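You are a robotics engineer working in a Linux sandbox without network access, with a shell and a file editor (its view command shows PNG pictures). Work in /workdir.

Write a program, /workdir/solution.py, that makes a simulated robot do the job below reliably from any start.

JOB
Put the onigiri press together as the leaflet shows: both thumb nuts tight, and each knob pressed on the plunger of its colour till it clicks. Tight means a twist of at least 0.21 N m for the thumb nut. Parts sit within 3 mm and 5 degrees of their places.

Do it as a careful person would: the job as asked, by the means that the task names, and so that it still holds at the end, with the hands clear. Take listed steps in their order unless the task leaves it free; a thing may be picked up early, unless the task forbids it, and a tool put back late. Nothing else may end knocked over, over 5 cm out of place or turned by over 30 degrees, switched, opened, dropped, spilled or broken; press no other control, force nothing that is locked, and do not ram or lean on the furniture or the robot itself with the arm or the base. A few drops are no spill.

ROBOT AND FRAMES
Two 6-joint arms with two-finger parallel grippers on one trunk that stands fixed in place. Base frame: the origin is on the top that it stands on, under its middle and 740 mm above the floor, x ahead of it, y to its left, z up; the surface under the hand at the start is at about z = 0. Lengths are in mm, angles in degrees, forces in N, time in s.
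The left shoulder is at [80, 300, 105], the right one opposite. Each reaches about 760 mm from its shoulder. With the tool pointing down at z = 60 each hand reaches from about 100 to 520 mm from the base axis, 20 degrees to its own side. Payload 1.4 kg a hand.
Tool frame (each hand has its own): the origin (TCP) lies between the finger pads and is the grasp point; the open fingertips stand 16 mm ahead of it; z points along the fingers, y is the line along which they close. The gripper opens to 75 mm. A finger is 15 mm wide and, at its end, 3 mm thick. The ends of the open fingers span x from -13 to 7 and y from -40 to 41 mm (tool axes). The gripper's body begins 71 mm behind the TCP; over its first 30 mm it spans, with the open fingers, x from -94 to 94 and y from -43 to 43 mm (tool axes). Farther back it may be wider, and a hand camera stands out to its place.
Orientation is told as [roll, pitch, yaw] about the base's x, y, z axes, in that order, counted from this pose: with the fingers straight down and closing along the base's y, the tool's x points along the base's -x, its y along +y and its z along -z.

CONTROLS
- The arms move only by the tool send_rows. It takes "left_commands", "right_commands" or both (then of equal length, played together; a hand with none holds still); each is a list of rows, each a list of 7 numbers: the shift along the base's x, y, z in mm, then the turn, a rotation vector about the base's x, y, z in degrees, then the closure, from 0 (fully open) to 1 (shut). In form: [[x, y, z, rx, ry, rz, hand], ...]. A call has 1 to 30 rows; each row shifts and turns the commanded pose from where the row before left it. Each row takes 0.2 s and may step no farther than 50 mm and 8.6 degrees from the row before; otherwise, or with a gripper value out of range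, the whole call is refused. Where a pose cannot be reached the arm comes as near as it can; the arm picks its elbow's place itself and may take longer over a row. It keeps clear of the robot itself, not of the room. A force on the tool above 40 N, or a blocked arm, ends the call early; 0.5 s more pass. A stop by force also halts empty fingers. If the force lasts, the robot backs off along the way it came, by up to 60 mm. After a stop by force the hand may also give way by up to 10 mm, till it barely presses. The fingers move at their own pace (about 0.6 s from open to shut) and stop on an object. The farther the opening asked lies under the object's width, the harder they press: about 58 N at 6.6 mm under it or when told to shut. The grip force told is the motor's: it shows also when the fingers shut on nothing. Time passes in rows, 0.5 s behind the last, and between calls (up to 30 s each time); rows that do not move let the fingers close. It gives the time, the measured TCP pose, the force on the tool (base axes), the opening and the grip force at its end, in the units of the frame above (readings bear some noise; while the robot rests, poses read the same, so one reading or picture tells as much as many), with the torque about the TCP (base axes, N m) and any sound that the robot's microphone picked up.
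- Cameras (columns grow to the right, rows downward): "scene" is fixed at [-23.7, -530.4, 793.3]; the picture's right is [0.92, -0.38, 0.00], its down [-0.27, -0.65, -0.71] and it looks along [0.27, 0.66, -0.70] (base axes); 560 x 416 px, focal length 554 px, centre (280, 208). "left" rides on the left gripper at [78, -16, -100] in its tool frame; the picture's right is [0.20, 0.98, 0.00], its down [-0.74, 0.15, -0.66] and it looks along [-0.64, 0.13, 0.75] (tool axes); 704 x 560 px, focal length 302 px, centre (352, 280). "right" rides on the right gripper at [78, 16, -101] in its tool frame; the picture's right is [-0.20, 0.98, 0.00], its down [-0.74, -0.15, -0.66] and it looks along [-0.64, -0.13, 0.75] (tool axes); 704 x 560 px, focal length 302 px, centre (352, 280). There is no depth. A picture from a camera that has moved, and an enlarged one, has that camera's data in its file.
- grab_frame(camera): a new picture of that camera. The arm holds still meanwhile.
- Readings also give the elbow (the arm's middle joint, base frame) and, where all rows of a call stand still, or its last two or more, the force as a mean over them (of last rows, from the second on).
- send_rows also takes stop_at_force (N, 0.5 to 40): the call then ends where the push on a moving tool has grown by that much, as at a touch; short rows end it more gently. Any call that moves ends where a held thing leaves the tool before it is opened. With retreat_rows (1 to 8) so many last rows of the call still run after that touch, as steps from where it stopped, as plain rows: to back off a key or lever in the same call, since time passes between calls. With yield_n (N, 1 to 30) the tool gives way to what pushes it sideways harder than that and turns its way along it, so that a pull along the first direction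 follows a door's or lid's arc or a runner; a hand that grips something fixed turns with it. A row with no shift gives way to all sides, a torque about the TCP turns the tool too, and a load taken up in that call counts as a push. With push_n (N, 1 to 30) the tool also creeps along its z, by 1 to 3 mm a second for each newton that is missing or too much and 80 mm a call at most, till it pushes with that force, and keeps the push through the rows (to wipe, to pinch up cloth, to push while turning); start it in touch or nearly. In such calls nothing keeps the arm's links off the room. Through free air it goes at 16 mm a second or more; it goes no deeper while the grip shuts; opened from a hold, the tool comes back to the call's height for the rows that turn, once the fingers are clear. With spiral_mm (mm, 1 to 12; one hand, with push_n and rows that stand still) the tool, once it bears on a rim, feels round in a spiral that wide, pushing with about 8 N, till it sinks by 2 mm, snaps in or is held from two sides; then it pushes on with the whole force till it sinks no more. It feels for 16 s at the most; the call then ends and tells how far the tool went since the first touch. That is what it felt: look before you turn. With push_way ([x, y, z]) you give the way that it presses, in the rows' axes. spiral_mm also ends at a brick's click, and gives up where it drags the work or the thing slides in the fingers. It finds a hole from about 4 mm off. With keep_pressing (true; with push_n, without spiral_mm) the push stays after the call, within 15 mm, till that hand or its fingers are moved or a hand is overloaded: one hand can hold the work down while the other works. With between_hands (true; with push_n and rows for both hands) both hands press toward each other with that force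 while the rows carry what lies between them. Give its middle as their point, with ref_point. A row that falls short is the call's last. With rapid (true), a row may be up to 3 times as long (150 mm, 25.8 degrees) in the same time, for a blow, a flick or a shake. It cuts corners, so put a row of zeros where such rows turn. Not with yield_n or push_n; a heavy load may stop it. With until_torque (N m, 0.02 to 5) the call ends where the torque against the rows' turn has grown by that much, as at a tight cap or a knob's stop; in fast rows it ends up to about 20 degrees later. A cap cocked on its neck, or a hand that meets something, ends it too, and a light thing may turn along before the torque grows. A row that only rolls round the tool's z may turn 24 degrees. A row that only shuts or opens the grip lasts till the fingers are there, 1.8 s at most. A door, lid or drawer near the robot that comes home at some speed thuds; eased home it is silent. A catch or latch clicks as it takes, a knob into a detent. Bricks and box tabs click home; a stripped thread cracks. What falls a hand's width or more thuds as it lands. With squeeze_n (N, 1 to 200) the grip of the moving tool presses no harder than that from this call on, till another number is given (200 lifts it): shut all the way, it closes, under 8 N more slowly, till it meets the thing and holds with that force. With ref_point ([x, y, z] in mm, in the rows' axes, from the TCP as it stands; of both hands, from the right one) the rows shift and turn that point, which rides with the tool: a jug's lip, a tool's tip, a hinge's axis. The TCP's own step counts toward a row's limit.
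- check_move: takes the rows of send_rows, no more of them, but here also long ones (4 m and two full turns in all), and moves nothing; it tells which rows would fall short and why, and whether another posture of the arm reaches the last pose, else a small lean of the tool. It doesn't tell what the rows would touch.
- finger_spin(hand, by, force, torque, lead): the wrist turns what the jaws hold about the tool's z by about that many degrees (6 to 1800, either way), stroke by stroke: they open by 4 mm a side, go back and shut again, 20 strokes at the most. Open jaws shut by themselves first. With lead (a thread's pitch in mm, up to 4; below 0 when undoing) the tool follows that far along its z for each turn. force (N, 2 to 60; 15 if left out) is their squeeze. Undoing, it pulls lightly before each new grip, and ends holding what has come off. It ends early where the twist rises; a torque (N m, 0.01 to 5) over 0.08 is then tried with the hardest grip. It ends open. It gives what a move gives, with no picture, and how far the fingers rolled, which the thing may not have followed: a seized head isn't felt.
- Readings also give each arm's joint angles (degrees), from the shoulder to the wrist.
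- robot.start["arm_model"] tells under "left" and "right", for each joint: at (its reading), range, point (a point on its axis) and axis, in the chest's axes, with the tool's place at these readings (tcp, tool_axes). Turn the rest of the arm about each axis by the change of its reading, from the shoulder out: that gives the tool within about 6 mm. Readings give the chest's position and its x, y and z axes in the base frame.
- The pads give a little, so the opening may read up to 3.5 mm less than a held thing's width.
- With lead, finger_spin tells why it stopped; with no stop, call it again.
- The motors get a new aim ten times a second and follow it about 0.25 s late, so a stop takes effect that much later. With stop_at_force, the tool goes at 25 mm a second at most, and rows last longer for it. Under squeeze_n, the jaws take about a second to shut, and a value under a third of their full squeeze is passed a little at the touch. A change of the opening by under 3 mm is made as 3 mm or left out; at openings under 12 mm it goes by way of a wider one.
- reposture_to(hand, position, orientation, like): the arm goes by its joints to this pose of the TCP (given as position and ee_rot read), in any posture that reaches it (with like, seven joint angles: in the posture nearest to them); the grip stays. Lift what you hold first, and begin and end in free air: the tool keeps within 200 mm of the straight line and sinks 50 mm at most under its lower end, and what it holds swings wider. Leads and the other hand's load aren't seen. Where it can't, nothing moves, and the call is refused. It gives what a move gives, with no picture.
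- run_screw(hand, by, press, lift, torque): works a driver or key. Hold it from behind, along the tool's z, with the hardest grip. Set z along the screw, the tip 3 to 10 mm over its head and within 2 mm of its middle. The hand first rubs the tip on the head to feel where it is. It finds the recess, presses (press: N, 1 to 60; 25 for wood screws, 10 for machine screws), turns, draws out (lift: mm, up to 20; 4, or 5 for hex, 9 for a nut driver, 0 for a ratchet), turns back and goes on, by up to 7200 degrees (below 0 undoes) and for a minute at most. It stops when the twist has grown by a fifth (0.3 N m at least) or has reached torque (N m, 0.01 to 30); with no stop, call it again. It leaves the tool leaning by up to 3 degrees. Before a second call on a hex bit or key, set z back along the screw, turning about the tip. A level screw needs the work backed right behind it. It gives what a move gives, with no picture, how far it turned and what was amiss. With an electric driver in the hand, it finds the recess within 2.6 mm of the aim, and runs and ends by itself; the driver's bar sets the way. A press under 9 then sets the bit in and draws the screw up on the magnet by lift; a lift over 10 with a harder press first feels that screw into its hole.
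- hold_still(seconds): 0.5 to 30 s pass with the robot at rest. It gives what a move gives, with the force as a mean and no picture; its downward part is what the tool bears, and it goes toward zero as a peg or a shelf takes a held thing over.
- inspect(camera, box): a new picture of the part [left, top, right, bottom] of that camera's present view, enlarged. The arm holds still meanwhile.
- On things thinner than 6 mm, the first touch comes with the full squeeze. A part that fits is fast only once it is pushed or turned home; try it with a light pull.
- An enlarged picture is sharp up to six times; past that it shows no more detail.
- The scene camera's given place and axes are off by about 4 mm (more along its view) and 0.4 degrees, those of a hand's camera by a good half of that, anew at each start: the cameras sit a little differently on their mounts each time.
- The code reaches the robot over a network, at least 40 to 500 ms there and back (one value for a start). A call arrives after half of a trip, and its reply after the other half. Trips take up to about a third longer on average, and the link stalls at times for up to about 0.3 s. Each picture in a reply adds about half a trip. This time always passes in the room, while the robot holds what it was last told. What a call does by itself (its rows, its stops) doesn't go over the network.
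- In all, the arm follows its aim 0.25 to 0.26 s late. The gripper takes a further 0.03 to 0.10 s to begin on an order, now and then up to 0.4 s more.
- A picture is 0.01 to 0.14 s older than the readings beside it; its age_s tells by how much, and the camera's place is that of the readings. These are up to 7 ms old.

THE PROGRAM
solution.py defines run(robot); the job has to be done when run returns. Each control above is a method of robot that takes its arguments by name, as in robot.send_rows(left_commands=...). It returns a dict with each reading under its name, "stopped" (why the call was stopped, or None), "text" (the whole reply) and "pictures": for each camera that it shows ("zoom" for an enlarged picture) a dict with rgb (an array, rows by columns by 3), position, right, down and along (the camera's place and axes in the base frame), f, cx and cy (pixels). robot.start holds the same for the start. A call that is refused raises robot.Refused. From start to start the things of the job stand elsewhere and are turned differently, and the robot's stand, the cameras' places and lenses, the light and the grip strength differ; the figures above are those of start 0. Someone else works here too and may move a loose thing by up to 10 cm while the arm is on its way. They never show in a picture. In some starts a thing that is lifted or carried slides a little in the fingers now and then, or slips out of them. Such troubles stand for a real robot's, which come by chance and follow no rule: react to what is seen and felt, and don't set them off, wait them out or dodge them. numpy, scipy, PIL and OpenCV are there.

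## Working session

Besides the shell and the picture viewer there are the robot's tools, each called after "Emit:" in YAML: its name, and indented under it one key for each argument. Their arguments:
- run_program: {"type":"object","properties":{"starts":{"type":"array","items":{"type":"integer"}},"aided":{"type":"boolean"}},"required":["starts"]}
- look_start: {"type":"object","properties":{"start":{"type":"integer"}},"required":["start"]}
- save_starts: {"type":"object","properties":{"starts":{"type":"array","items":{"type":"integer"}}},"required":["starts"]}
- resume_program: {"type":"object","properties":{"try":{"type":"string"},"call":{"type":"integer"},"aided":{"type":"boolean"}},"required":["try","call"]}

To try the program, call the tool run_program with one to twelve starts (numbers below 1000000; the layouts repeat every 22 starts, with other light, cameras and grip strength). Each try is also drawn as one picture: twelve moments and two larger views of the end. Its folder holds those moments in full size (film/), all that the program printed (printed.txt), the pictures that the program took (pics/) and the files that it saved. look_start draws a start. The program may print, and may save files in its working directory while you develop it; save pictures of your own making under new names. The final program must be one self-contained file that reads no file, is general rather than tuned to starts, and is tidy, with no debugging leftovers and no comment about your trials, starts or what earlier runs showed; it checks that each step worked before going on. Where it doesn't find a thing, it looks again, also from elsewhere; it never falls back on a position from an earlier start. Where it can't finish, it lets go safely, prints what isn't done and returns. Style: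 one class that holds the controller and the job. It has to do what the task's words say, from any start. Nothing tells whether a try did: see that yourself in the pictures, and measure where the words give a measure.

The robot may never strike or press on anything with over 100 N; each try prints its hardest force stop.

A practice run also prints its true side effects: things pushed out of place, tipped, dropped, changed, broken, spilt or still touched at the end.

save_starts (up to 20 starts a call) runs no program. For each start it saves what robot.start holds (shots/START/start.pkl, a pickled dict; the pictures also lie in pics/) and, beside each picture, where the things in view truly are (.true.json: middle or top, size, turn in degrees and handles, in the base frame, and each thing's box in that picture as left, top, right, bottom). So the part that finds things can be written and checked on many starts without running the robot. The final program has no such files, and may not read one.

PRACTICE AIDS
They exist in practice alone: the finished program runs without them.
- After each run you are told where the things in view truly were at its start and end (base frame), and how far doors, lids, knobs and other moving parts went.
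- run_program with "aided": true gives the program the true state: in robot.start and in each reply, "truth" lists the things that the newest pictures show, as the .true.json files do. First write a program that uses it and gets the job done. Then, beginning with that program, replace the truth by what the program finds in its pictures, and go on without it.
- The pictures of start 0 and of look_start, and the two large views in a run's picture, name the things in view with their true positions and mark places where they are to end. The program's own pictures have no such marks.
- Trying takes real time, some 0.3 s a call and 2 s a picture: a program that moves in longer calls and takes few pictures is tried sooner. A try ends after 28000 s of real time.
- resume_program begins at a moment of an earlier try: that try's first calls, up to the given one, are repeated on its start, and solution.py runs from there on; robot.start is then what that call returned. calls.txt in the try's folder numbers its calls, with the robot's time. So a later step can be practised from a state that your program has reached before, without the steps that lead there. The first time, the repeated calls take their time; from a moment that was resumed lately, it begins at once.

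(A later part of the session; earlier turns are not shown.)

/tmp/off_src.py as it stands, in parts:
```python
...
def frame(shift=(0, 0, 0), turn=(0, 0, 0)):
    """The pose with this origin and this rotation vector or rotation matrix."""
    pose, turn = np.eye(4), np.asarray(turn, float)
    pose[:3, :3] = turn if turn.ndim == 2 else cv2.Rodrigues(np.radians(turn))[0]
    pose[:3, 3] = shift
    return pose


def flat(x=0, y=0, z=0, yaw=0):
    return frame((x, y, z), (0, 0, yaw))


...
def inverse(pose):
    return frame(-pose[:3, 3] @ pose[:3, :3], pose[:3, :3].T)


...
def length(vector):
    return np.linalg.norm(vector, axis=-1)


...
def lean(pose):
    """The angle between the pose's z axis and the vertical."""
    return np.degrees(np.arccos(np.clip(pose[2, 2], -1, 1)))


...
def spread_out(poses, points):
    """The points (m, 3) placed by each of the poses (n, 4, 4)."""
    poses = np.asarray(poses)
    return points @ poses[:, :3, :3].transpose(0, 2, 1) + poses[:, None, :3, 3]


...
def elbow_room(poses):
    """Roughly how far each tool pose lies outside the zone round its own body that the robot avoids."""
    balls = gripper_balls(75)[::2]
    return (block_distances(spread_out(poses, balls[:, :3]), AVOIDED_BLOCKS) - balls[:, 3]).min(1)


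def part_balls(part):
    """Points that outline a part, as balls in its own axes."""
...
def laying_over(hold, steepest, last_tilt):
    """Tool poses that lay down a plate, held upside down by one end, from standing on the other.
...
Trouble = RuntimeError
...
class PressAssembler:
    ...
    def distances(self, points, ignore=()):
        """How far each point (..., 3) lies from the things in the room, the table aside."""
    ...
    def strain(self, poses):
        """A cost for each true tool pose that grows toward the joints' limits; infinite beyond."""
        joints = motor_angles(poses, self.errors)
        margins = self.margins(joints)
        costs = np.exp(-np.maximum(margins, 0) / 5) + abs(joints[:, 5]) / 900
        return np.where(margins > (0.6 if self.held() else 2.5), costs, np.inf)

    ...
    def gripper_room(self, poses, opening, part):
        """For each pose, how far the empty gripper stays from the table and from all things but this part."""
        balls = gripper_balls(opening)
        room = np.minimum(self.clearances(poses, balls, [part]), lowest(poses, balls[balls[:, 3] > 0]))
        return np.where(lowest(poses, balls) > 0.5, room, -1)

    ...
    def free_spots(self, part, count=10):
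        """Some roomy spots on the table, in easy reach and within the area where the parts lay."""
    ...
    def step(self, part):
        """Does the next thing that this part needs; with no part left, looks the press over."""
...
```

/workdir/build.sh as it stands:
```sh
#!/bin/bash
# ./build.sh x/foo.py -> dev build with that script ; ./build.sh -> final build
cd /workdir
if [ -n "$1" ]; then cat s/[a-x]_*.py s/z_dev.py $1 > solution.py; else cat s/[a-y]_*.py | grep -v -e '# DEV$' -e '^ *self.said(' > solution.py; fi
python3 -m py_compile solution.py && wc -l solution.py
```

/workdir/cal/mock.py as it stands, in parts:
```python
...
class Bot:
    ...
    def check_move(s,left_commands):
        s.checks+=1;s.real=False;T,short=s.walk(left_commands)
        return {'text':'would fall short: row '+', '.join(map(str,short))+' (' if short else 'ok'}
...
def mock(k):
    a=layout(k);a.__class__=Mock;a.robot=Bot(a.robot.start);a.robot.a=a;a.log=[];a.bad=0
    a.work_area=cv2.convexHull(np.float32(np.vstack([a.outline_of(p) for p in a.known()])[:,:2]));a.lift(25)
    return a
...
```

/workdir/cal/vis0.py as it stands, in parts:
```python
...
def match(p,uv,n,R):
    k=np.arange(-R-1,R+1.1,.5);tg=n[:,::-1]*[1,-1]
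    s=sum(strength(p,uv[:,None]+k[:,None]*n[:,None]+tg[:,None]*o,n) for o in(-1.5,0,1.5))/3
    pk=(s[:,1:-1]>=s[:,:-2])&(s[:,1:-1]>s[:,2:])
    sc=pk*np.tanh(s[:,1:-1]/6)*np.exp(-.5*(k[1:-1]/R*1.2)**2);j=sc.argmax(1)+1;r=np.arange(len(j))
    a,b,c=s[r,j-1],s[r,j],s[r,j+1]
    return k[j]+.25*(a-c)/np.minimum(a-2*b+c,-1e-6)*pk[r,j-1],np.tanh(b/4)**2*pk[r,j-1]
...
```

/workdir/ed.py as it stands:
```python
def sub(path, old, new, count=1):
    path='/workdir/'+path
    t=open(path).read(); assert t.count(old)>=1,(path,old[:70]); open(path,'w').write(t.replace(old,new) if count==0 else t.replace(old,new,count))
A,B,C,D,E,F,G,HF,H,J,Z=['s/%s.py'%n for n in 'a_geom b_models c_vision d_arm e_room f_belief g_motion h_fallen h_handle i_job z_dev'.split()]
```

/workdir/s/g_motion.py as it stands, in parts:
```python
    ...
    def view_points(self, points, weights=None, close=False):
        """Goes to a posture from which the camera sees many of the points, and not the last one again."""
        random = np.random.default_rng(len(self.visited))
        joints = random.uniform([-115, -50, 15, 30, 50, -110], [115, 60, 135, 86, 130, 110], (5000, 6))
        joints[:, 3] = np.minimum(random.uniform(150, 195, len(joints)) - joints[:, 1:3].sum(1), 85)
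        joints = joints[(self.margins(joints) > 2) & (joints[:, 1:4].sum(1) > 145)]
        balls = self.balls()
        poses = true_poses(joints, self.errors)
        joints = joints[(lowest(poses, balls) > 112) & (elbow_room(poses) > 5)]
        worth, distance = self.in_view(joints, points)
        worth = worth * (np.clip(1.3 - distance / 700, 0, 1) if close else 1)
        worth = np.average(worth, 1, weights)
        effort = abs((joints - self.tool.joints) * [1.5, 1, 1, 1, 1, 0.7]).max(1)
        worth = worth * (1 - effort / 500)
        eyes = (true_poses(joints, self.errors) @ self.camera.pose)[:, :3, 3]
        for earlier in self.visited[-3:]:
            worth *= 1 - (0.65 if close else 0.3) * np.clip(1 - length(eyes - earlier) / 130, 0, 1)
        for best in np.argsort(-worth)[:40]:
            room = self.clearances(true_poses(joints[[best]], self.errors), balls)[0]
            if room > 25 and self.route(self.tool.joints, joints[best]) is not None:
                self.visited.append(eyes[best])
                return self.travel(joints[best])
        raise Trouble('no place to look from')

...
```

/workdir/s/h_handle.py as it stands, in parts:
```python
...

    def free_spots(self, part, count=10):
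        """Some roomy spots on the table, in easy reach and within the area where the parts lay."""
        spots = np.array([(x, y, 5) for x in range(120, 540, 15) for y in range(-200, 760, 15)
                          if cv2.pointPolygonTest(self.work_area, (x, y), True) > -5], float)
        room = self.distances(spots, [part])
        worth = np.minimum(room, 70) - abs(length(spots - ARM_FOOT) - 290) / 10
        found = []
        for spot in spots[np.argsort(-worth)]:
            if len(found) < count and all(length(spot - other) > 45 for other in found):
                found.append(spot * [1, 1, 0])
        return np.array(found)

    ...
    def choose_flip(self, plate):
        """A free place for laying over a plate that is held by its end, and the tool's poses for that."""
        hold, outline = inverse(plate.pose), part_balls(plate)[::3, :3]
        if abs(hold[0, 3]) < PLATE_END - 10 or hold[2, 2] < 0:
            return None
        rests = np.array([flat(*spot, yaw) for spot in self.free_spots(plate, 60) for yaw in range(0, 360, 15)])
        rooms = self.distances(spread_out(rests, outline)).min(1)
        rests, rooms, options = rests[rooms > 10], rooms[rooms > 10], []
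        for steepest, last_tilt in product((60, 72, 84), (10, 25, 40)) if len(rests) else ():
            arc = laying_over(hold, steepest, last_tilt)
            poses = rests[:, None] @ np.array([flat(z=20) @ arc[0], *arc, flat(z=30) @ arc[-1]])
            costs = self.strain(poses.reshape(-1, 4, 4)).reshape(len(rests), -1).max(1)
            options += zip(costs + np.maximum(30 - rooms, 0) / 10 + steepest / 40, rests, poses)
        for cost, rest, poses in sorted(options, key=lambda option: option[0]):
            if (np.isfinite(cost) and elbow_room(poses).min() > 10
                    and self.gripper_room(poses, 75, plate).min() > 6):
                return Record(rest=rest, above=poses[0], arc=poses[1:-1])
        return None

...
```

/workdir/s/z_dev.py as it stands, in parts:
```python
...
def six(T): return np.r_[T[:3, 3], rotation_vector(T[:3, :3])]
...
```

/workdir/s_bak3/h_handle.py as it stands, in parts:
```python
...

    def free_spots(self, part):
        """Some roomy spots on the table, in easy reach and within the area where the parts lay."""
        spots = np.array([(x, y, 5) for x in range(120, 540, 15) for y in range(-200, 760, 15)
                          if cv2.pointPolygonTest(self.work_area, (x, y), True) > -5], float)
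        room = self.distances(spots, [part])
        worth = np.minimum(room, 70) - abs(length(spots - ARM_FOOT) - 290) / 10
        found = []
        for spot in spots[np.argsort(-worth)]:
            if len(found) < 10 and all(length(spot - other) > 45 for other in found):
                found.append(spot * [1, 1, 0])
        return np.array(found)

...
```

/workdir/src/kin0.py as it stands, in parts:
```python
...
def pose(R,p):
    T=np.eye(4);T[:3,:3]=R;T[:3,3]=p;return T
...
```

```bash
cd /workdir; rm -rf s_bak5; cp -r s s_bak5; for d in runs/049_*; do echo "$d snaps $(grep -c 'heard: snap' $d/log.txt) twists $(grep -B1 '] stroke' $d/log.txt | grep twist | sed 's/.*\[\([^]]*\)\] \[.*/\1/' | awk '{print $3}' | tr '\n' ' ') mish $(grep -c MISHAP $d/log.txt)"; done; r=049_start410; n=$(grep -n MISHAP runs/$r/log.txt | head -1 | cut -d: -f1); sed -n "$((n-6)),$((n+70))p" runs/$r/log.txt | grep -v '  look' | cut -c1-230
```

```text
runs/049_start400 snaps 3 twists 0.53 0.56  mish 0
runs/049_start401 snaps 3 twists 0.56 0.54  mish 0
runs/049_start402 snaps 3 twists 0.53 0.56  mish 1
runs/049_start403 snaps 3 twists 0.51 0.54  mish 1
runs/049_start404 snaps 3 twists 0.52 0.59  mish 0
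runs/049_start405 snaps 3 twists 0.53 0.52  mish 0
runs/049_start406 snaps 3 twists 0.52 0.59  mish 0
runs/049_start407 snaps 3 twists 0.53 0.53  mish 0
runs/049_start408 snaps 3 twists 0.54 0.54  mish 0
runs/049_start409 snaps 3 twists 0.52 0.58  mish 0
runs/049_start410 snaps 3 twists 0.58 0.7  mish 3
runs/049_start411 snaps 3 twists 0.62 0.51  mish 0
[274 t343] grip guide bar 30.9 32.0
[276 t345] hold [-1.3  -0.01  1.28 -0.23  0.08 -0.09]
[277 t348]    < send_rows stopped in row 6 (left hand): the held thing left the tool; the commanded pose is now the measured one heard: thud
[277 t348] MISHAP RuntimeError('the arm was stopped: stopped in row 6 (left hand): the held thing left the tool; the commanded pose is now the measured one') | travel:1364 < fit:2080 < step:2295 < assemble:2308
[281 t357] lag [ 0.48  0.08 -2.08  0.06 -0.44 -0.24]
[282 t357] spot guide bar [509.63  59.53   5.5 ] 1
[283 t361] lag [-1.72 -1.77 -0.28 -0.06 -0.09  0.35]
[285 t365] lag [ 2.38 -1.73  1.65  0.25  0.58 -0.21]
[287 t369] lag [-6.54 12.43  2.14 -2.51 -1.11  0.47]
[288 t370] lag [-6.71 12.76  3.14 -2.61 -1.11  0.47]
[289 t371] lag [-6.68 12.84  3.06 -2.71 -1.11  0.47]
[290 t372] MISHAP RuntimeError('the arm is held back') | come_to_rest:1376 < travel:1361 < view_points:1467 < examine:1575 < find_fallen:1563 < find:1505 < pick:1804 < fit:2069 < step:2295 < assemble:2308
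[292 t377] lag [  6.32 -12.93  -6.64   3.44   1.1   -0.32]
[293 t378] lag [  6.53 -12.95  -6.8    3.51   1.15  -0.23]
[294 t379] lag [  6.53 -12.95  -6.8    3.51   1.15  -0.23]
[295 t380] MISHAP RuntimeError('the arm is held back') | come_to_rest:1376 < travel:1361 < view_points:1467 < find_fallen:1555 < find:1505 < pick:1804 < fit:2069 < step:2295 < assemble:2308
[298 t386] lag [ 0.65  0.69  4.29 -0.45  0.32 -0.6 ]
[299 t386] spot guide bar [509.46  58.11   5.5 ] 1
[300 t392] lag [ 7.65  0.82  5.56 -1.15  2.12 -0.35]
[302 t396] lag [ 0.25 -1.92  0.29 -0.1  -1.12 -0.31]
[304 t399] lag [ 3.07 -2.38  4.25 -0.45 -0.25 -0.27]
[305 t399] examined guide bar [509.48  58.78   0.41   0.69  -0.75 -86.67] 0.92 0.91
[307 t406] lag [-1.18 -1.51 -0.73 -0.13 -0.77  0.26]
[308 t406] plan guide bar 20 56.0 1.02
[309 t410] lag [-0.01  2.03  1.78  0.27 -0.47  0.11]
[311 t412] lag [ 1.58 -1.13  5.88  0.17  0.18 -0.1 ]
[319 t420] grip guide bar 30.8 32.0
[321 t422] hold [-0.6  -0.05 -5.32 -0.17  0.21  0.81]
[322 t425] lag [-0.67  0.01 -0.4  -0.96 -0.65  0.28]
[324 t427] lag [-1.12  0.86 -0.5  -0.45 -0.35  0.21]
[329 t430] line_up guide bar 40 [-0.16 -0.58 -0.57  0.08  0.04  0.09] hand [   5.      0.01   24.78   -1.37 -159.79   -0.16]
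[330 t434] lowered [ 0.05 -0.33  0.73  0.33  0.04 -0.04] [0.9, 1.1, 4.0] None
[333 t436] confirm guide bar True [-0.05 -0.52  0.84  0.72 -0.13 -0.03]
[333 t436] DONE guide bar wall 547
[333 t436] CHECKPOINT guide_bar call 333
[333 t436] plan first thumb nut 10 52.64 0.46
[334 t442] lag [ 0.08  0.98  2.12 -0.06  0.49 -0.26]
[336 t444] lag [-1.6   1.64 -3.74  0.12 -0.22  0.05]
[341 t449] grip first thumb nut 28.6 28.64
[343 t450] hold [-0.02  0.05  0.19  0.07 -0.1  -0.05]
[345 t454] lag [-3.06 -1.39 -0.08  0.25 -0.07  0.39]
[347 t456] lag [-1.08 -0.78 -0.04  0.28 -0.16  0.14]
[351 t459] line_up first thumb nut 7.2 [ 0.06 -1.32 -0.39 -0.32  0.12 -0.18] hand [   0.08    0.08   19.72   33.41 -166.9    -2.8 ]
[353 t460] line_up first thumb nut 7.2 [ 0.02 -1.21 -0.47  0.01 -0.11 -0.26] hand [   0.1     0.09   19.7    33.49 -166.88   -2.77]
[355 t461] line_up first thumb nut 7.2 [-0.26 -0.97 -0.32 -0.07 -0.21 -0.06] hand [   0.11    0.1    19.68   33.57 -166.86   -2.74]
[357 t463] line_up first thumb nut 7.2 [-0.64 -0.09 -0.46  0.16 -0.01 -0.12] hand [   0.13    0.11   19.67   33.66 -166.83   -2.71]
[358 t464] lowered [-0.77  0.46  0.15  0.23  0.05 -0.23] [0.6, 0.6, 4.9] None
[361 t467] confirm first thumb nut True [-0.09  0.06  0.23  0.47  0.33 -0.  ]
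```

```bash
cd /workdir; python3 - <<'E'
import glob,re,numpy as np
L=[]
for f in sorted(glob.glob('runs/04[1-9]_*/log.txt')):
    for l in open(f):
        m=re.match(r'\[(\d+) t\d+\] lag \[(.*)\]',l)
        if m:
            v=np.array(m[2].split(),float);L.append((np.linalg.norm(v[:3]),np.linalg.norm(v[3:]),f[5:17],int(m[1]),v))
a=np.array([x[:2] for x in L]);print(len(a),np.percentile(a,[50,90,99,99.7,99.9],axis=0).round(1).T)
for x in sorted(L,key=lambda x:-x[0])[:22]:print(round(x[0],1),round(x[1],1),x[2],x[3],x[4])
E
grep -E '^\[(28[3-9]|29[0-2]) ' runs/049_start410/log.txt | cut -c1-160; ls runs/049_start410/fit028*
```

```text
5474 [[ 2.3  4.2  9.7 25.1 25.8]
 [ 0.5  0.9  1.9  3.   3.6]]
29.5 2.0 042_start221 39 [  4.45  -1.38 -29.17  -1.71  -0.95  -0.05]
29.5 2.0 042_start221 38 [  4.36  -1.38 -29.16  -1.71  -0.95  -0.05]
29.4 2.0 042_start221 37 [  4.36  -1.39 -29.06  -1.71  -0.95  -0.05]
26.0 1.4 042_start221 31 [-7.1   1.51 24.92  1.37  0.21  0.03]
26.0 1.4 042_start221 32 [-7.1   1.51 24.92  1.37  0.21  0.03]
25.9 1.4 042_start221 30 [-7.19  1.3  24.81  1.37  0.21  0.03]
25.8 1.6 042_start221 117 [-6.    0.52 25.04  1.32  0.9   0.25]
25.7 1.7 042_start221 116 [-5.86  0.43 25.04  1.32  1.    0.25]
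25.7 1.6 042_start221 118 [-6.01  0.52 24.94  1.32  0.9   0.25]
25.3 2.0 042_start221 82 [-5.48 -1.04 24.69  1.58  1.11  0.36]
25.3 1.5 042_start221 164 [-6.9   1.6  24.26  1.21  0.79  0.2 ]
25.2 2.0 042_start221 83 [-5.48 -1.03 24.59  1.58  1.11  0.36]
25.2 2.0 042_start221 81 [-5.38 -1.03 24.59  1.58  1.11  0.36]
25.2 1.7 042_start221 200 [-3.64 -0.77 24.89  1.37  1.03  0.31]
25.2 1.8 042_start221 199 [-3.51 -0.67 24.9   1.37  1.13  0.31]
25.1 1.5 042_start221 165 [-6.9   1.6  24.06  1.21  0.79  0.2 ]
25.1 1.5 042_start221 166 [-6.9   1.6  24.06  1.21  0.79  0.2 ]
25.1 1.7 042_start221 201 [-3.64 -0.77 24.79  1.37  1.03  0.31]
23.3 1.5 042_start221 45 [-0.95  0.9  23.26  1.46  0.26  0.09]
23.2 1.5 042_start221 46 [-9.500e-01  9.000e-01  2.316e+01  1.460e+00  2.600e-01 -1.000e-02]
23.2 1.5 042_start221 44 [-0.81  0.8  23.16  1.46  0.36  0.09]
16.6 2.9 042_start221 214 [  7.91   1.29 -14.52  -1.69   2.41  -0.09]
[283 t361] lag [-1.72 -1.77 -0.28 -0.06 -0.09  0.35]
[284 t361]   look x1.4 0.5s guibar? q0.90 v1.0; guibar? q0.90 v1.0
[285 t365] lag [ 2.38 -1.73  1.65  0.25  0.58 -0.21]
[286 t365]   look x1.3 0.7s firthunut q0.60 v1.0; guibar? q0.88 v1.0; guibar? q0.88 v1.0
[287 t369] lag [-6.54 12.43  2.14 -2.51 -1.11  0.47]
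[288 t370] lag [-6.71 12.76  3.14 -2.61 -1.11  0.47]
[289 t371] lag [-6.68 12.84  3.06 -2.71 -1.11  0.47]
[290 t372] MISHAP RuntimeError('the arm is held back') | come_to_rest:1376 < travel:1361 < view_points:1467 < examine:1575 < find_fallen:1563 < find:1505 < pick
[292 t377] lag [  6.32 -12.93  -6.64   3.44   1.1   -0.32]
runs/049_start410/fit0282.jpg
runs/049_start410/fit0284.jpg
runs/049_start410/fit0286.jpg
```

```bash
cd /workdir; python3 - <<'E'
import glob,re,numpy as np
L=[]
for f in sorted(glob.glob('runs/04[1-9]_*/log.txt')):
    if '221' in f: continue
    for l in open(f):
        m=re.match(r'\[(\d+) t\d+\] lag \[(.*)\]',l)
        if m:
            v=np.array(m[2].split(),float);L.append((np.linalg.norm(v[:3]),np.linalg.norm(v[3:]),f[5:17],int(m[1]),v))
a=np.array([x[:2] for x in L]);print(len(a),np.percentile(a,[50,90,99,99.7,99.9],axis=0).round(1).T)
for x in sorted(L,key=lambda x:-x[0])[:26]:print(round(x[0],1),round(x[1],1),x[2],x[3],x[4])
E
grep -E '^(28[3-9]|29[0-2]) ' runs/049_start410/calls.txt | cut -c1-100; ls runs/049_start410 | grep -v -e '^fit' | tr '\n' ' '; ls runs/049_start410/film
```

```text
5254 [[ 2.3  4.1  6.8 11.1 15.5]
 [ 0.5  0.8  1.8  2.7  3.7]]
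16.0 3.7 049_start410 293 [  6.53 -12.95  -6.8    3.51   1.15  -0.23]
16.0 3.7 049_start410 294 [  6.53 -12.95  -6.8    3.51   1.15  -0.23]
15.8 3.6 049_start410 292 [  6.32 -12.93  -6.64   3.44   1.1   -0.32]
15.8 5.3 047_start305 151 [10.83  5.75 -9.89 -0.6   4.53  2.78]
15.7 5.3 047_start305 152 [10.74  5.8  -9.91 -0.6   4.53  2.78]
15.7 5.3 047_start305 153 [10.74  5.8  -9.91 -0.6   4.53  2.78]
15.0 3.5 041_start217 1146 [-11.2    2.36  -9.73   0.57  -3.37  -0.74]
15.0 3.5 041_start217 1147 [-11.13   2.42  -9.75   0.47  -3.37  -0.73]
15.0 3.5 041_start217 1148 [-11.13   2.42  -9.75   0.47  -3.37  -0.73]
14.8 3.0 049_start410 289 [-6.68 12.84  3.06 -2.71 -1.11  0.47]
14.8 2.9 049_start410 288 [-6.71 12.76  3.14 -2.61 -1.11  0.47]
14.6 3.7 044_start224 47 [  6.14 -13.22   1.39   3.25   1.04  -1.35]
14.5 3.6 044_start224 48 [  5.87 -13.18   0.98   3.15   1.04  -1.35]
14.5 3.6 044_start224 49 [  5.87 -13.18   0.98   3.15   1.04  -1.35]
14.2 2.8 049_start410 287 [-6.54 12.43  2.14 -2.51 -1.11  0.47]
11.3 1.8 046_start306 363 [-7.73 -1.82 -8.08  0.07 -1.44  1.03]
11.1 2.7 046_start224 42 [ 4.76  9.73 -2.25 -1.95  1.42 -1.11]
10.5 1.5 049_start405 43 [ 4.76  5.09 -7.83 -1.29  0.68 -0.45]
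10.3 2.0 041_start215 41 [ 5.67  6.39 -5.8  -1.98  0.41 -0.25]
10.1 1.7 042_start222 385 [ 2.35  1.55 -9.75  1.6   0.48  0.38]
9.8 2.2 049_start402 70 [-9.73 -0.4   0.88 -0.56 -1.48 -1.57]
9.7 1.3 042_start222 338 [ 3.14 -2.63  8.79  0.71  1.13 -0.15]
9.6 2.1 046_start307 31 [ 2.75 -7.29 -5.69  1.88 -0.3   0.78]
9.5 2.4 049_start410 300 [ 7.65  0.82  5.56 -1.15  2.12 -0.35]
9.4 2.0 044_start223 96 [ 4.37  4.74 -6.87 -1.77  0.79 -0.33]
9.1 1.9 046_start305 43 [ 2.66  6.47 -5.86 -1.78 -0.04 -0.51]
283 361.2 s send_rows
284 361.4 s inspect
285 365.2 s send_rows
286 365.4 s inspect
287 369.2 s send_rows
288 370.3 s send_rows
289 371.4 s send_rows
290 372.5 s send_rows
291 373.6 s send_rows
292 377.0 s send_rows
calls.txt examine305.pkl film film.png first_thumb_nut.pkl green_knob.pkl guide_bar.pkl heart_plunger.pkl heart_ring.pkl log.txt mould_plate.pkl pics pink_knob.pkl printed.txt round_plunger.pkl round_ring.pkl second_thumb_nut.pkl solution.py survey.pkl triangle_plunger.pkl triangle_ring.pkl yellow_knob.pkl 00_0s.png
01_49s.png
02_78s.png
03_114s.png
04_161s.png
05_234s.png
06_296s.png
07_414s.png
08_567s.png
09_742s.png
10_822s.png
11_962s.png
```

```bash
cd /workdir; cat > x/peek.py <<'E'
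def run(robot):
    print({k: v for k, v in robot.start.items() if k.startswith('left')})
    robot.grab_frame(camera='scene'); robot.grab_frame(camera='left')
    r = robot.hold_still(seconds=1)
    print({k: v for k, v in r.items() if k.startswith('left')})
    print(robot.check_move(left_commands=[[0,0,0,0,0,0,0]])['text'][:400])
E
./build.sh x/peek.py
```

```text
2398 solution.py
```

Emit:
resume_program:
  try: "049_start410"
  call: 288

```text
start 410: the program ran to its end; ended at 373 s after 4 calls; force stops 0; side effects: none; picture: runs/050_start410/film.png
truly, at the start (base frame, mm): onigiri press base middle [336.0, 186.0, 57.0], turned -85.0 degrees; mould plate middle [450.0, 195.0, 9.0], turned 92.0 degrees; heart ring middle [230.0, 202.0, 18.0], turned -55.0 degrees; heart plunger middle [261.0, -68.0, 45.0], turned 14.0 degrees; triangle ring middle [200.0, 300.0, 18.0], turned -2.0 degrees; triangle plunger middle [104.0, 95.0, 45.0], turned -60.0 degrees; round ring middle [214.0, 69.0, 18.0], turned 46.0 degrees; round plunger middle [327.0, -91.0, 45.0], turned 92.0 degrees; guide bar middle [527.0, 54.0, 6.0], turned -87.0 degrees; pink knob middle [245.0, 398.0, 15.0], turned -24.0 degrees; yellow knob middle [117.0, 223.0, 15.0], turned 12.0 degrees; green knob middle [354.0, 404.0, 15.0], turned -78.0 degrees; thumb nut middle [525.0, 341.0, 9.0], turned -110.0 degrees; thumb nut middle [461.0, 400.0, 9.0], turned -83.0 degrees; green divider middle [320.0, -275.0, 25.0], turned -90.0 degrees; green divider middle [320.0, -235.0, 25.0], turned -90.0 degrees
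truly, at the end (base frame, mm): onigiri press base middle [336.0, 186.0, 57.0], turned -85.0 degrees; mould plate middle [336.0, 187.0, 29.0], turned -85.0 degrees; heart ring middle [330.0, 250.0, 49.0], turned -85.0 degrees; heart plunger middle [329.0, 251.0, 82.0], turned -85.0 degrees; triangle ring middle [333.0, 189.0, 49.0], turned 35.0 degrees; triangle plunger middle [339.0, 186.0, 82.0], turned -84.0 degrees; round ring middle [342.0, 124.0, 49.0], turned 38.0 degrees; round plunger middle [341.0, 124.0, 82.0], turned 112.0 degrees; guide bar middle [516.0, 56.0, 6.0], turned -87.0 degrees; pink knob middle [245.0, 398.0, 15.0], turned -24.0 degrees; yellow knob middle [117.0, 223.0, 15.0], turned 12.0 degrees; green knob middle [354.0, 404.0, 15.0], turned -78.0 degrees; thumb nut middle [525.0, 341.0, 9.0], turned -110.0 degrees; thumb nut middle [461.0, 400.0, 9.0], turned -83.0 degrees; pink band middle [240.0, -390.0, 50.0], turned -90.0 degrees; bento box middle [370.0, -425.0, 23.0], turned -90.0 degrees
{'left_position': [472.2, 0.8, 295.6], 'left_ee_rot': [-36.9, -2.3, 73.9], 'left_contact_force': [-1.0, -0.6, -1.2], 'left_mean force': [-0.98, 0.63, -1.44], 'left_torque': [-0.07, -0.13, 0.0], 'left_opening': 43.4, 'left_grasp_force': 0.0, 'left_joint angles': [35.6, 36.2, 0.0, 24.3, 84.6, 103.4, 104.6], 'left_elbow': [203.0, 197.9, 317.9], "left joints allow a turn about the tool's z of": [0.0, -10.0]}
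{'left_position': [472.3, 0.8, 295.6], 'left_ee_rot': [-37.0, -2.3, 74.0], 'left_contact_force': [-1.6, 0.8, -2.2], 'left_mean force': [-1.27, 0.57, -1.57], 'left_torque': [-0.12, -0.15, 0.0], 'left_opening': 43.4, 'left_grasp_force': 0.1, 'left_joint angles': [35.6, 36.2, 0.0, 24.3, 84.6, 103.4, 104.6], 'left_elbow': [203.0, 197.9, 317.9]}
every row is in reach
```

```bash
cd /workdir; sed -i 's/random.uniform(\[-115, -50, 15, 30, 50, -110\]/random.uniform([-115, -50, 36, 30, 50, -110]/' s/g_motion.py; grep -n 'random.uniform(\[' s/g_motion.py; cat x/drop.py x/full.py dr.sh; for r in 402 403; do grep -E 'MISHAP|examined|put_down|flip|spot' runs/049_start$r/log.txt | cut -c1-150; done
```

```text
245:        joints = random.uniform([-115, -50, 36, 30, 50, -110], [115, 60, 135, 86, 130, 110], (5000, 6))
class Dropper(Dev):
    def fit(s, part):
        rng = s.rng
        if s.held() is not part and part.sure and not part.fallen and part.name not in s.moved:
            s.moved.add(part.name)
            if rng.random() < MOVE:
                d = polar(rng.uniform(20, 100), rng.uniform(0, 360)); part.pose = frame((*d, 0)) @ part.pose @ flat(yaw=rng.uniform(-30, 30)); LOG('MOVED', part.name, d)
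        if part.name == s.base_at:
            s.base_at = None; d = polar(rng.uniform(20, 80), rng.uniform(0, 360)) * [.6, 1]; s.base.pose = frame((*d, 0)) @ s.base.pose @ flat(yaw=rng.uniform(-12, 12)); LOG('MOVED base', d)
        super().fit(part)
    def travel(s, goal):
        rng, part = s.rng, s.held()
        if part and part.name not in s.tested and rng.random() < CHANCE.get(part.kind, 0.3) * DROP:
            s.tested.add(part.name); s.checkpoint('before_' + part.name.replace(' ', '_'))
            path = s.route(s.tool.joints, goal)
            if path is not None:
                u = min(rng.uniform(0.2, 1.2), 1); rows = s.rows_along(path); n = max(int(u * len(rows)), 1)
                rs = rows_through([s.command, *rows[:n + 2]], s.closure)
                for r in rs[n:]: r[6] = closure_for(s.width + 15)
                rs += [[0, 0, 0, 0, 0, 0, closure_for(s.width + 15)]] * 2
                for i in range(0, len(rs), 30): s.take(s.robot.send_rows(left_commands=rs[i:i + 30]))
                s.command = s.tool.reading if s.halt else rows[:n + 2][-1]
                LOG('DROPPED', part.name, round(u, 2), s.where(part)[:3, 3])
                raise Trouble('dropped')
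        if part: s.tested.add(part.name)
        super().travel(goal)
    def find_fallen(s, part):
        ok = super().find_fallen(part)
        th = vars(SPY[0]).get('truth') or []
        th = th['things'] if isinstance(th, dict) else th
        LOG('FOUND' if ok else 'NOTFOUND', part.name, ok and (place(s.where(part), part.middle), round(lean(s.where(part)))), [t.get('centre') for t in th if t['name'].split()[-2:] == part.name.split()[-2:]])
        s.checkpoint('found_%d' % SPY[0].n)
        return ok
CHANCE = {'plate': 0.1, 'bar': 0.3, 'ring': 0.2, 'plunger': 0.4, 'nut': 0.2, 'knob': 0.15}
DROP, MOVE = 1, 0.12
def run(robot):
    a = Dropper(robot) if not FROM else Dropper.restore(robot, FROM)
    try:
        if not FROM:
            a.tested, a.moved = set(), set(); a.rng = np.random.default_rng(int(robot.start['pictures']['left']['rgb'].sum()))
            a.base_at = a.steps()[a.rng.integers(13)].name if a.rng.random() < 0.7 else None
            a.begin(); LOG('survey', len(a.known()), len(a.visited)); a.checkpoint('survey')
        for k, v in dict(moved=set(), base_at=None).items(): vars(a).setdefault(k, v)
        for p in a.parts.values(): vars(p).setdefault('doubts', 0)
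        a.assemble(); a.leave()
        print('END', [p.name for p in a.steps() if not a.done(p)], 'cpu', round(time.process_time()))
    except Exception:
        LOG(traceback.format_exc()); a.checkpoint('error'); print('CRASH')
    a.state()
FROM = ''
class Full(Dev):
    def begin(s):
        super().begin(); LOG('survey', len(s.known()), len(s.visited)); s.checkpoint('survey')
def run(robot):
    a = Full(robot) if not FROM else Full.restore(robot, FROM)
    try:
        a.assemble(); a.leave()
        print('END', [p.name for p in a.steps() if not a.done(p)], 'cpu', round(time.process_time()))
    except Exception:
        LOG(traceback.format_exc()); a.checkpoint('error'); print('CRASH')
    a.state()
#!/bin/bash
# ./dr.sh N : summary of the last N drop-test runs
cd /workdir; for d in $(ls -d runs/*/ | tail -$1); do echo "== $d $(grep -c DONE $d/log.txt) done"; grep -E "DROPPED|FOUND|MISHAP|MOVED|put_down|Error" $d/log.txt | grep -v "Error('dropped" | sed -e 's/RuntimeError//; s/array//; s/| .*//; s/  */ /g' | cut -c1-${2:-130} | awk '{k=$0; sub(/^[^]]*\]/,"",k)} k!=l{print} {l=k}' | head -${3:-24}; done
[33 t56] MISHAP RuntimeError('the arm was stopped: stopped in row 9 (left hand): the held thing left the tool; the commanded pose is now the measured 
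[38 t66] spot mould plate [335. 424.   6.] 0.86
[46 t75] examined mould plate [ 337.18  417.85   36.33 -178.13  -18.89   -0.31] 179.11 0.78
[69 t104] flip [ 495.  565.    0.   -0.   -0. -105.] 88.99 140.0
[88 t133] spot mould plate [494.86 572.17   8.5 ] 1
[94 t142] examined mould plate [494.35 571.5    0.8    0.25   0.17  74.87] 0.29 0.87
[42 t74] MISHAP RuntimeError('the arm was stopped: stopped in row 5 (left hand): the held thing left the tool; the commanded pose is now the measured 
```

```bash
cd /workdir/cal; cat > f2.py <<'E'
from mock import *
import f1
E
cat > f3.py <<'E'
from mock import *
class M2(Mock):
    def find(s,p):
        if not p.sure: p.sure=True; p.fallen=False
    def lose(s,p): pass
    def choose_flip(self, plate):
        hold, outline = inverse(plate.pose), part_balls(plate)[::3, :3]
        spots=self.free_spots(plate, 60)
        rests = np.array([flat(*spot, yaw) for spot in spots for yaw in range(0, 360, 15)])
        rooms = self.distances(spread_out(rests, outline)).min(1)
        print(len(spots),'spots; rests', [(rooms>r).sum() for r in (2,5,10,20)],'hold',six(hold).round())
        rests=rests[rooms>4]
        for steepest, last_tilt in product((60, 72, 84,90), (10, 25, 40)):
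            arc = laying_over(hold, steepest, last_tilt)
            poses = rests[:, None] @ np.array([flat(z=20) @ arc[0], *arc, flat(z=30) @ arc[-1]])
            ok=np.isfinite(self.strain(poses.reshape(-1, 4, 4)).reshape(len(rests), -1))
            r=[(round(self.gripper_room(P,75,plate).min()),int(self.gripper_room(P,75,plate).argmin()),round(elbow_room(P).min())) for P in poses[ok.all(1)]]
            print(steepest,last_tilt,round(lean(arc[0])),ok.sum(0),ok.all(1).sum(),sorted(r)[-3:])
        raise Trouble('x')
for k in map(int,sys.argv[1:]):
    a=mock(k);a.__class__=M2;p=a.plate;p.pose=p.pose@frame((0,0,17),(180,0,0))
    try:a.step(p)
    except Trouble:pass
E
rm f2.py; python3 f3.py 3 12
```

```text
60 spots; rests [np.int64(158), np.int64(91), np.int64(55), np.int64(20)] hold [ -89.    0.   -4.  -54.    0. -172.]
60 10 95 [ 7  9  9  9  8  8 15 20 25 36 42 49 57 73 85 79] 7 [(-5, 5, 237), (4, 14, 7), (9, 14, 226)]
60 25 95 [ 7  9  9  9  8  8 13 19 24 31 39 47 52 60 70 62] 7 [(-5, 5, 237), (-5, 14, 7), (7, 14, 226)]
60 40 95 [ 7  9  9  9  8  8 13 17 21 26 34 40 45 50 55 51] 7 [(-13, 14, 7), (-13, 14, 226), (-8, 14, 237)]
72 10 107 [16 17 21 18 17 18 21 25 33 37 45 49 62 72 85 79] 11 [(-3, 14, 237), (-2, 14, 207), (9, 14, 226)]
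72 25 107 [16 17 21 18 17 18 21 23 30 36 41 49 52 61 70 62] 11 [(-4, 14, 237), (-2, 14, 207), (7, 14, 226)]
72 40 107 [16 17 21 18 17 18 21 21 25 31 38 42 48 51 55 51] 11 [(-13, 14, 226), (-8, 14, 237), (-2, 8, 207)]
84 10 119 [24 27 26 26 25 26 27 30 34 42 46 53 67 73 85 79] 15 [(1, 9, -43), (9, 14, 226), (22, 14, 265)]
84 25 119 [24 27 26 26 25 26 27 28 33 37 45 49 54 61 70 62] 15 [(0, 14, 46), (7, 14, 226), (20, 14, 265)]
84 40 119 [24 27 26 26 25 26 26 28 31 36 39 45 50 51 55 51] 15 [(-4, 14, 265), (-2, 12, 193), (0, 13, 71)]
90 10 125 [26 28 29 28 28 28 29 31 37 44 47 56 68 75 85 79] 15 [(4, 14, -37), (9, 14, 226), (22, 14, 265)]
90 25 125 [26 28 29 28 28 28 28 30 34 40 46 49 54 62 70 62] 15 [(0, 12, 73), (7, 14, 226), (20, 14, 265)]
90 40 125 [26 28 29 28 28 28 28 29 33 37 39 47 50 52 55 51] 15 [(-4, 14, 265), (-2, 13, 187), (0, 13, 71)]
60 spots; rests [np.int64(228), np.int64(154), np.int64(91), np.int64(28)] hold [ -87.    0.   -5.  -39.    0. -176.]
60 10 85 [  0   1   1   1   1   1  13  24  35  50  63  86 100 128 147 144] 0 []
60 25 85 [  0   1   1   1   1   1  10  19  31  42  57  70  88 104 124 109] 0 []
60 40 85 [  0   1   1   1   1   1   3  19  27  37  49  60  72  90 102  91] 0 []
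72 10 97 [  8   9  11  10  11  13  23  31  42  55  71  85 103 134 147 144] 1 [(-29, 5, 120)]
72 25 97 [  8   9  11  10  11  13  22  30  37  50  61  76  89 105 124 109] 1 [(-29, 5, 120)]
72 40 97 [  8   9  11  10  11  13  21  26  34  42  55  64  76  90 102  91] 1 [(-30, 6, 120)]
84 10 109 [ 23  29  24  24  23  25  31  37  43  57  75  91 107 136 147 144] 7 [(3, 14, 226), (8, 14, 281), (14, 14, 52)]
84 25 109 [ 23  29  24  24  23  25  29  35  43  55  65  83  93 105 124 109] 7 [(0, 14, 226), (1, 14, 52), (8, 14, 281)]
84 40 109 [ 23  29  24  24  23  25  29  31  42  50  60  67  81  91 102  91] 7 [(-12, 14, 52), (-8, 7, -24), (-1, 14, 6)]
90 10 115 [ 28  31  32  28  29  30  35  40  47  62  78  94 112 136 147 144] 8 [(3, 14, 8), (3, 14, 226), (8, 14, 281)]
90 25 115 [ 28  31  32  28  29  30  33  38  43  54  70  86  97 107 124 109] 8 [(0, 14, 226), (0, 14, 241), (8, 14, 281)]
90 40 115 [ 28  31  32  28  29  30  33  37  42  51  61  70  82  90 102  91] 8 [(-7, 14, 244), (-6, 13, -22), (-1, 14, 6)]
```

```bash
cd /workdir; python3 - <<'E'
from ed import *
sub(H,"def free_spots(self, part, count=10):","def free_spots(self, part, count=10, apart=45):")
sub(H,"length(spot - other) > 45 for other in found","length(spot - other) > apart for other in found")
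sub(H,'''        rests = np.array([flat(*spot, yaw) for spot in self.free_spots(plate, 60) for yaw in range(0, 360, 15)])
''','''        spots = self.free_spots(plate, 200, 25)
        rests = np.array([flat(*spot, yaw) for spot in spots for yaw in range(0, 360, 15)])
''')
sub(H,"rests[rooms > 10], rooms[rooms > 10], []","rests[rooms > 5], rooms[rooms > 5], []")
sub(H,"options += zip(costs + np.maximum(30 - rooms, 0) / 10 + steepest / 40, rests, poses)","options += zip(costs + 25 / np.minimum(rooms, 30) + steepest / 40, rests, poses)")
E
cd cal; (python3 f1.py 19 3 8 0 1 2 4 5 6 7 9 > /tmp/fa &  python3 f1.py 10 11 12 13 14 15 16 17 18 20 21 > /tmp/fb; wait); cat /tmp/fa /tmp/fb | cut -c1-110 | grep -c OK;  cat /tmp/fa /tmp/fb | cut -c1-130 | grep -E '^(3|7|8|12|17|21|11) |FAIL'
```

```text
64
3 0 4s OK mopl:-145/14 flip[420  85  75 119 170] mopl:15/3
3 1 4s OK mopl:-150/13 flip[420  85  75 114 170] mopl:15/3
3 2 4s OK mopl:-140/15 flip[420  85  75 112 170] mopl:15/3
8 0 4s OK mopl:-135/12 flip[135 -35  30 117 170] mopl:15/4
8 1 14s FAIL mopl:-180/16 put_down mopl:-180/16 put_down mopl:-180/16 put_down mopl:-180/16 put_down mopl:-180/16 put_down
8 2 4s OK mopl:-130/13 flip[450 205  90 122 170] mopl:0/2
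7 0 4s OK mopl:-135/13 flip[465 145  90 105 170] mopl:0/2
7 1 7s OK mopl:-165/14 put_down mopl:-160/13 flip[465 175  90 104 170] mopl:0/2
7 2 7s OK mopl:170/18 put_down mopl:-160/13 flip[465 175  90 104 170] mopl:0/2
11 0 4s OK mopl:-140/12 flip[135 550 -60 100 170] mopl:0/2
11 1 7s OK mopl:-170/15 put_down mopl:-145/12 flip[450 610 -75 107 170] mopl:15/3
11 2 7s OK mopl:-145/21 put_down mopl:-140/12 flip[135 550 -60 100 170] mopl:0/2
12 0 4s OK mopl:-155/13 flip[450 175  90 109 170] mopl:0/2
12 1 4s OK mopl:-160/14 flip[450 175  90 104 170] mopl:0/2
12 2 4s OK mopl:165/15 flip[300 100 105  87 155] mopl:0/2
17 0 6s OK mopl:-140/13 flip[ 315  -35 -165  100  170] mopl:0/2
17 1 14s FAIL mopl:-175/16 put_down mopl:-175/16 put_down mopl:-175/16 put_down mopl:-175/16 put_down mopl:-175/16 put_down
17 2 4s OK mopl:-160/14 flip[465 160  90 104 170] mopl:0/2
21 0 3s OK mopl:-135/12 flip[465 475 -90 105 170] mopl:5/2
21 1 10s OK mopl:-175/16 put_down mopl:-165/14 put_down mopl:-160/14 flip[300 685 165 104 170] mopl:25/4
21 2 4s OK mopl:-145/13 flip[465 475 -90 107 170] mopl:5/2
```

```bash
cd /workdir; python3 - <<'E'
from ed import *
sub(H,'''    def free_spots(self, part, count=10, apart=45):
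        """Some roomy spots on the table, in easy reach and within the area where the parts lay."""
''','''    def free_spots(self, part):
        """Roomy spots on the table, in easy reach and within the area where the parts lay."""
        count, apart = (200, 25) if part.kind in ('plate', 'bar') else (10, 45)
''')
sub(H,'''        spots = self.free_spots(plate, 200, 25)
        rests = np.array([flat(*spot, yaw) for spot in spots for yaw in range(0, 360, 15)])
''','''        rests = np.array([flat(*spot, yaw) for spot in self.free_spots(plate) for yaw in range(0, 360, 15)])
''')
E
cd cal; (python3 f1.py 8 21 > /tmp/fa &  python3 f1.py 17 7 > /tmp/fb; wait); cat /tmp/fa /tmp/fb | cut -c1-130
```

```text
8 0 3s OK mopl:-135/12 flip[135 -35  30 117 170] mopl:15/4
8 1 13s OK mopl:-180/16 put_down mopl:-130/13 flip[450 205  90 122 170] mopl:0/2
8 2 3s OK mopl:-130/13 flip[450 205  90 122 170] mopl:0/2
21 0 3s OK mopl:-135/12 flip[465 475 -90 105 170] mopl:5/2
21 1 13s OK mopl:-175/16 put_down mopl:-140/12 flip[465 475 -90 100 170] mopl:5/2
21 2 3s OK mopl:-145/13 flip[465 475 -90 107 170] mopl:5/2
17 0 5s OK mopl:-140/13 flip[ 315  -35 -165  100  170] mopl:0/2
17 1 14s OK mopl:-175/16 put_down mopl:-145/12 flip[ 315  -35 -165  107  170] mopl:0/2
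17 2 3s OK mopl:-160/14 flip[465 160  90 104 170] mopl:0/2
7 0 3s OK mopl:-135/13 flip[465 145  90 105 170] mopl:0/2
7 1 12s OK mopl:-165/14 put_down mopl:-135/12 flip[465 145  90 105 170] mopl:0/2
7 2 14s OK mopl:170/18 put_down mopl:-135/12 flip[465 145  90 105 170] mopl:0/2
```

```bash
cd /workdir; sed -i "s/^CHANCE = .*/CHANCE = {'plate': 0.8, 'bar': 0.25, 'ring': 0.15, 'plunger': 0.15, 'nut': 0.12, 'knob': 0.1}/; s/^DROP, MOVE = .*/DROP, MOVE = 1, 0.05/; s/if a.rng.random() < 0.7 else None/if a.rng.random() < 0.2 else None/" x/drop.py; ./build.sh x/drop.py
```

```text
2443 solution.py
```

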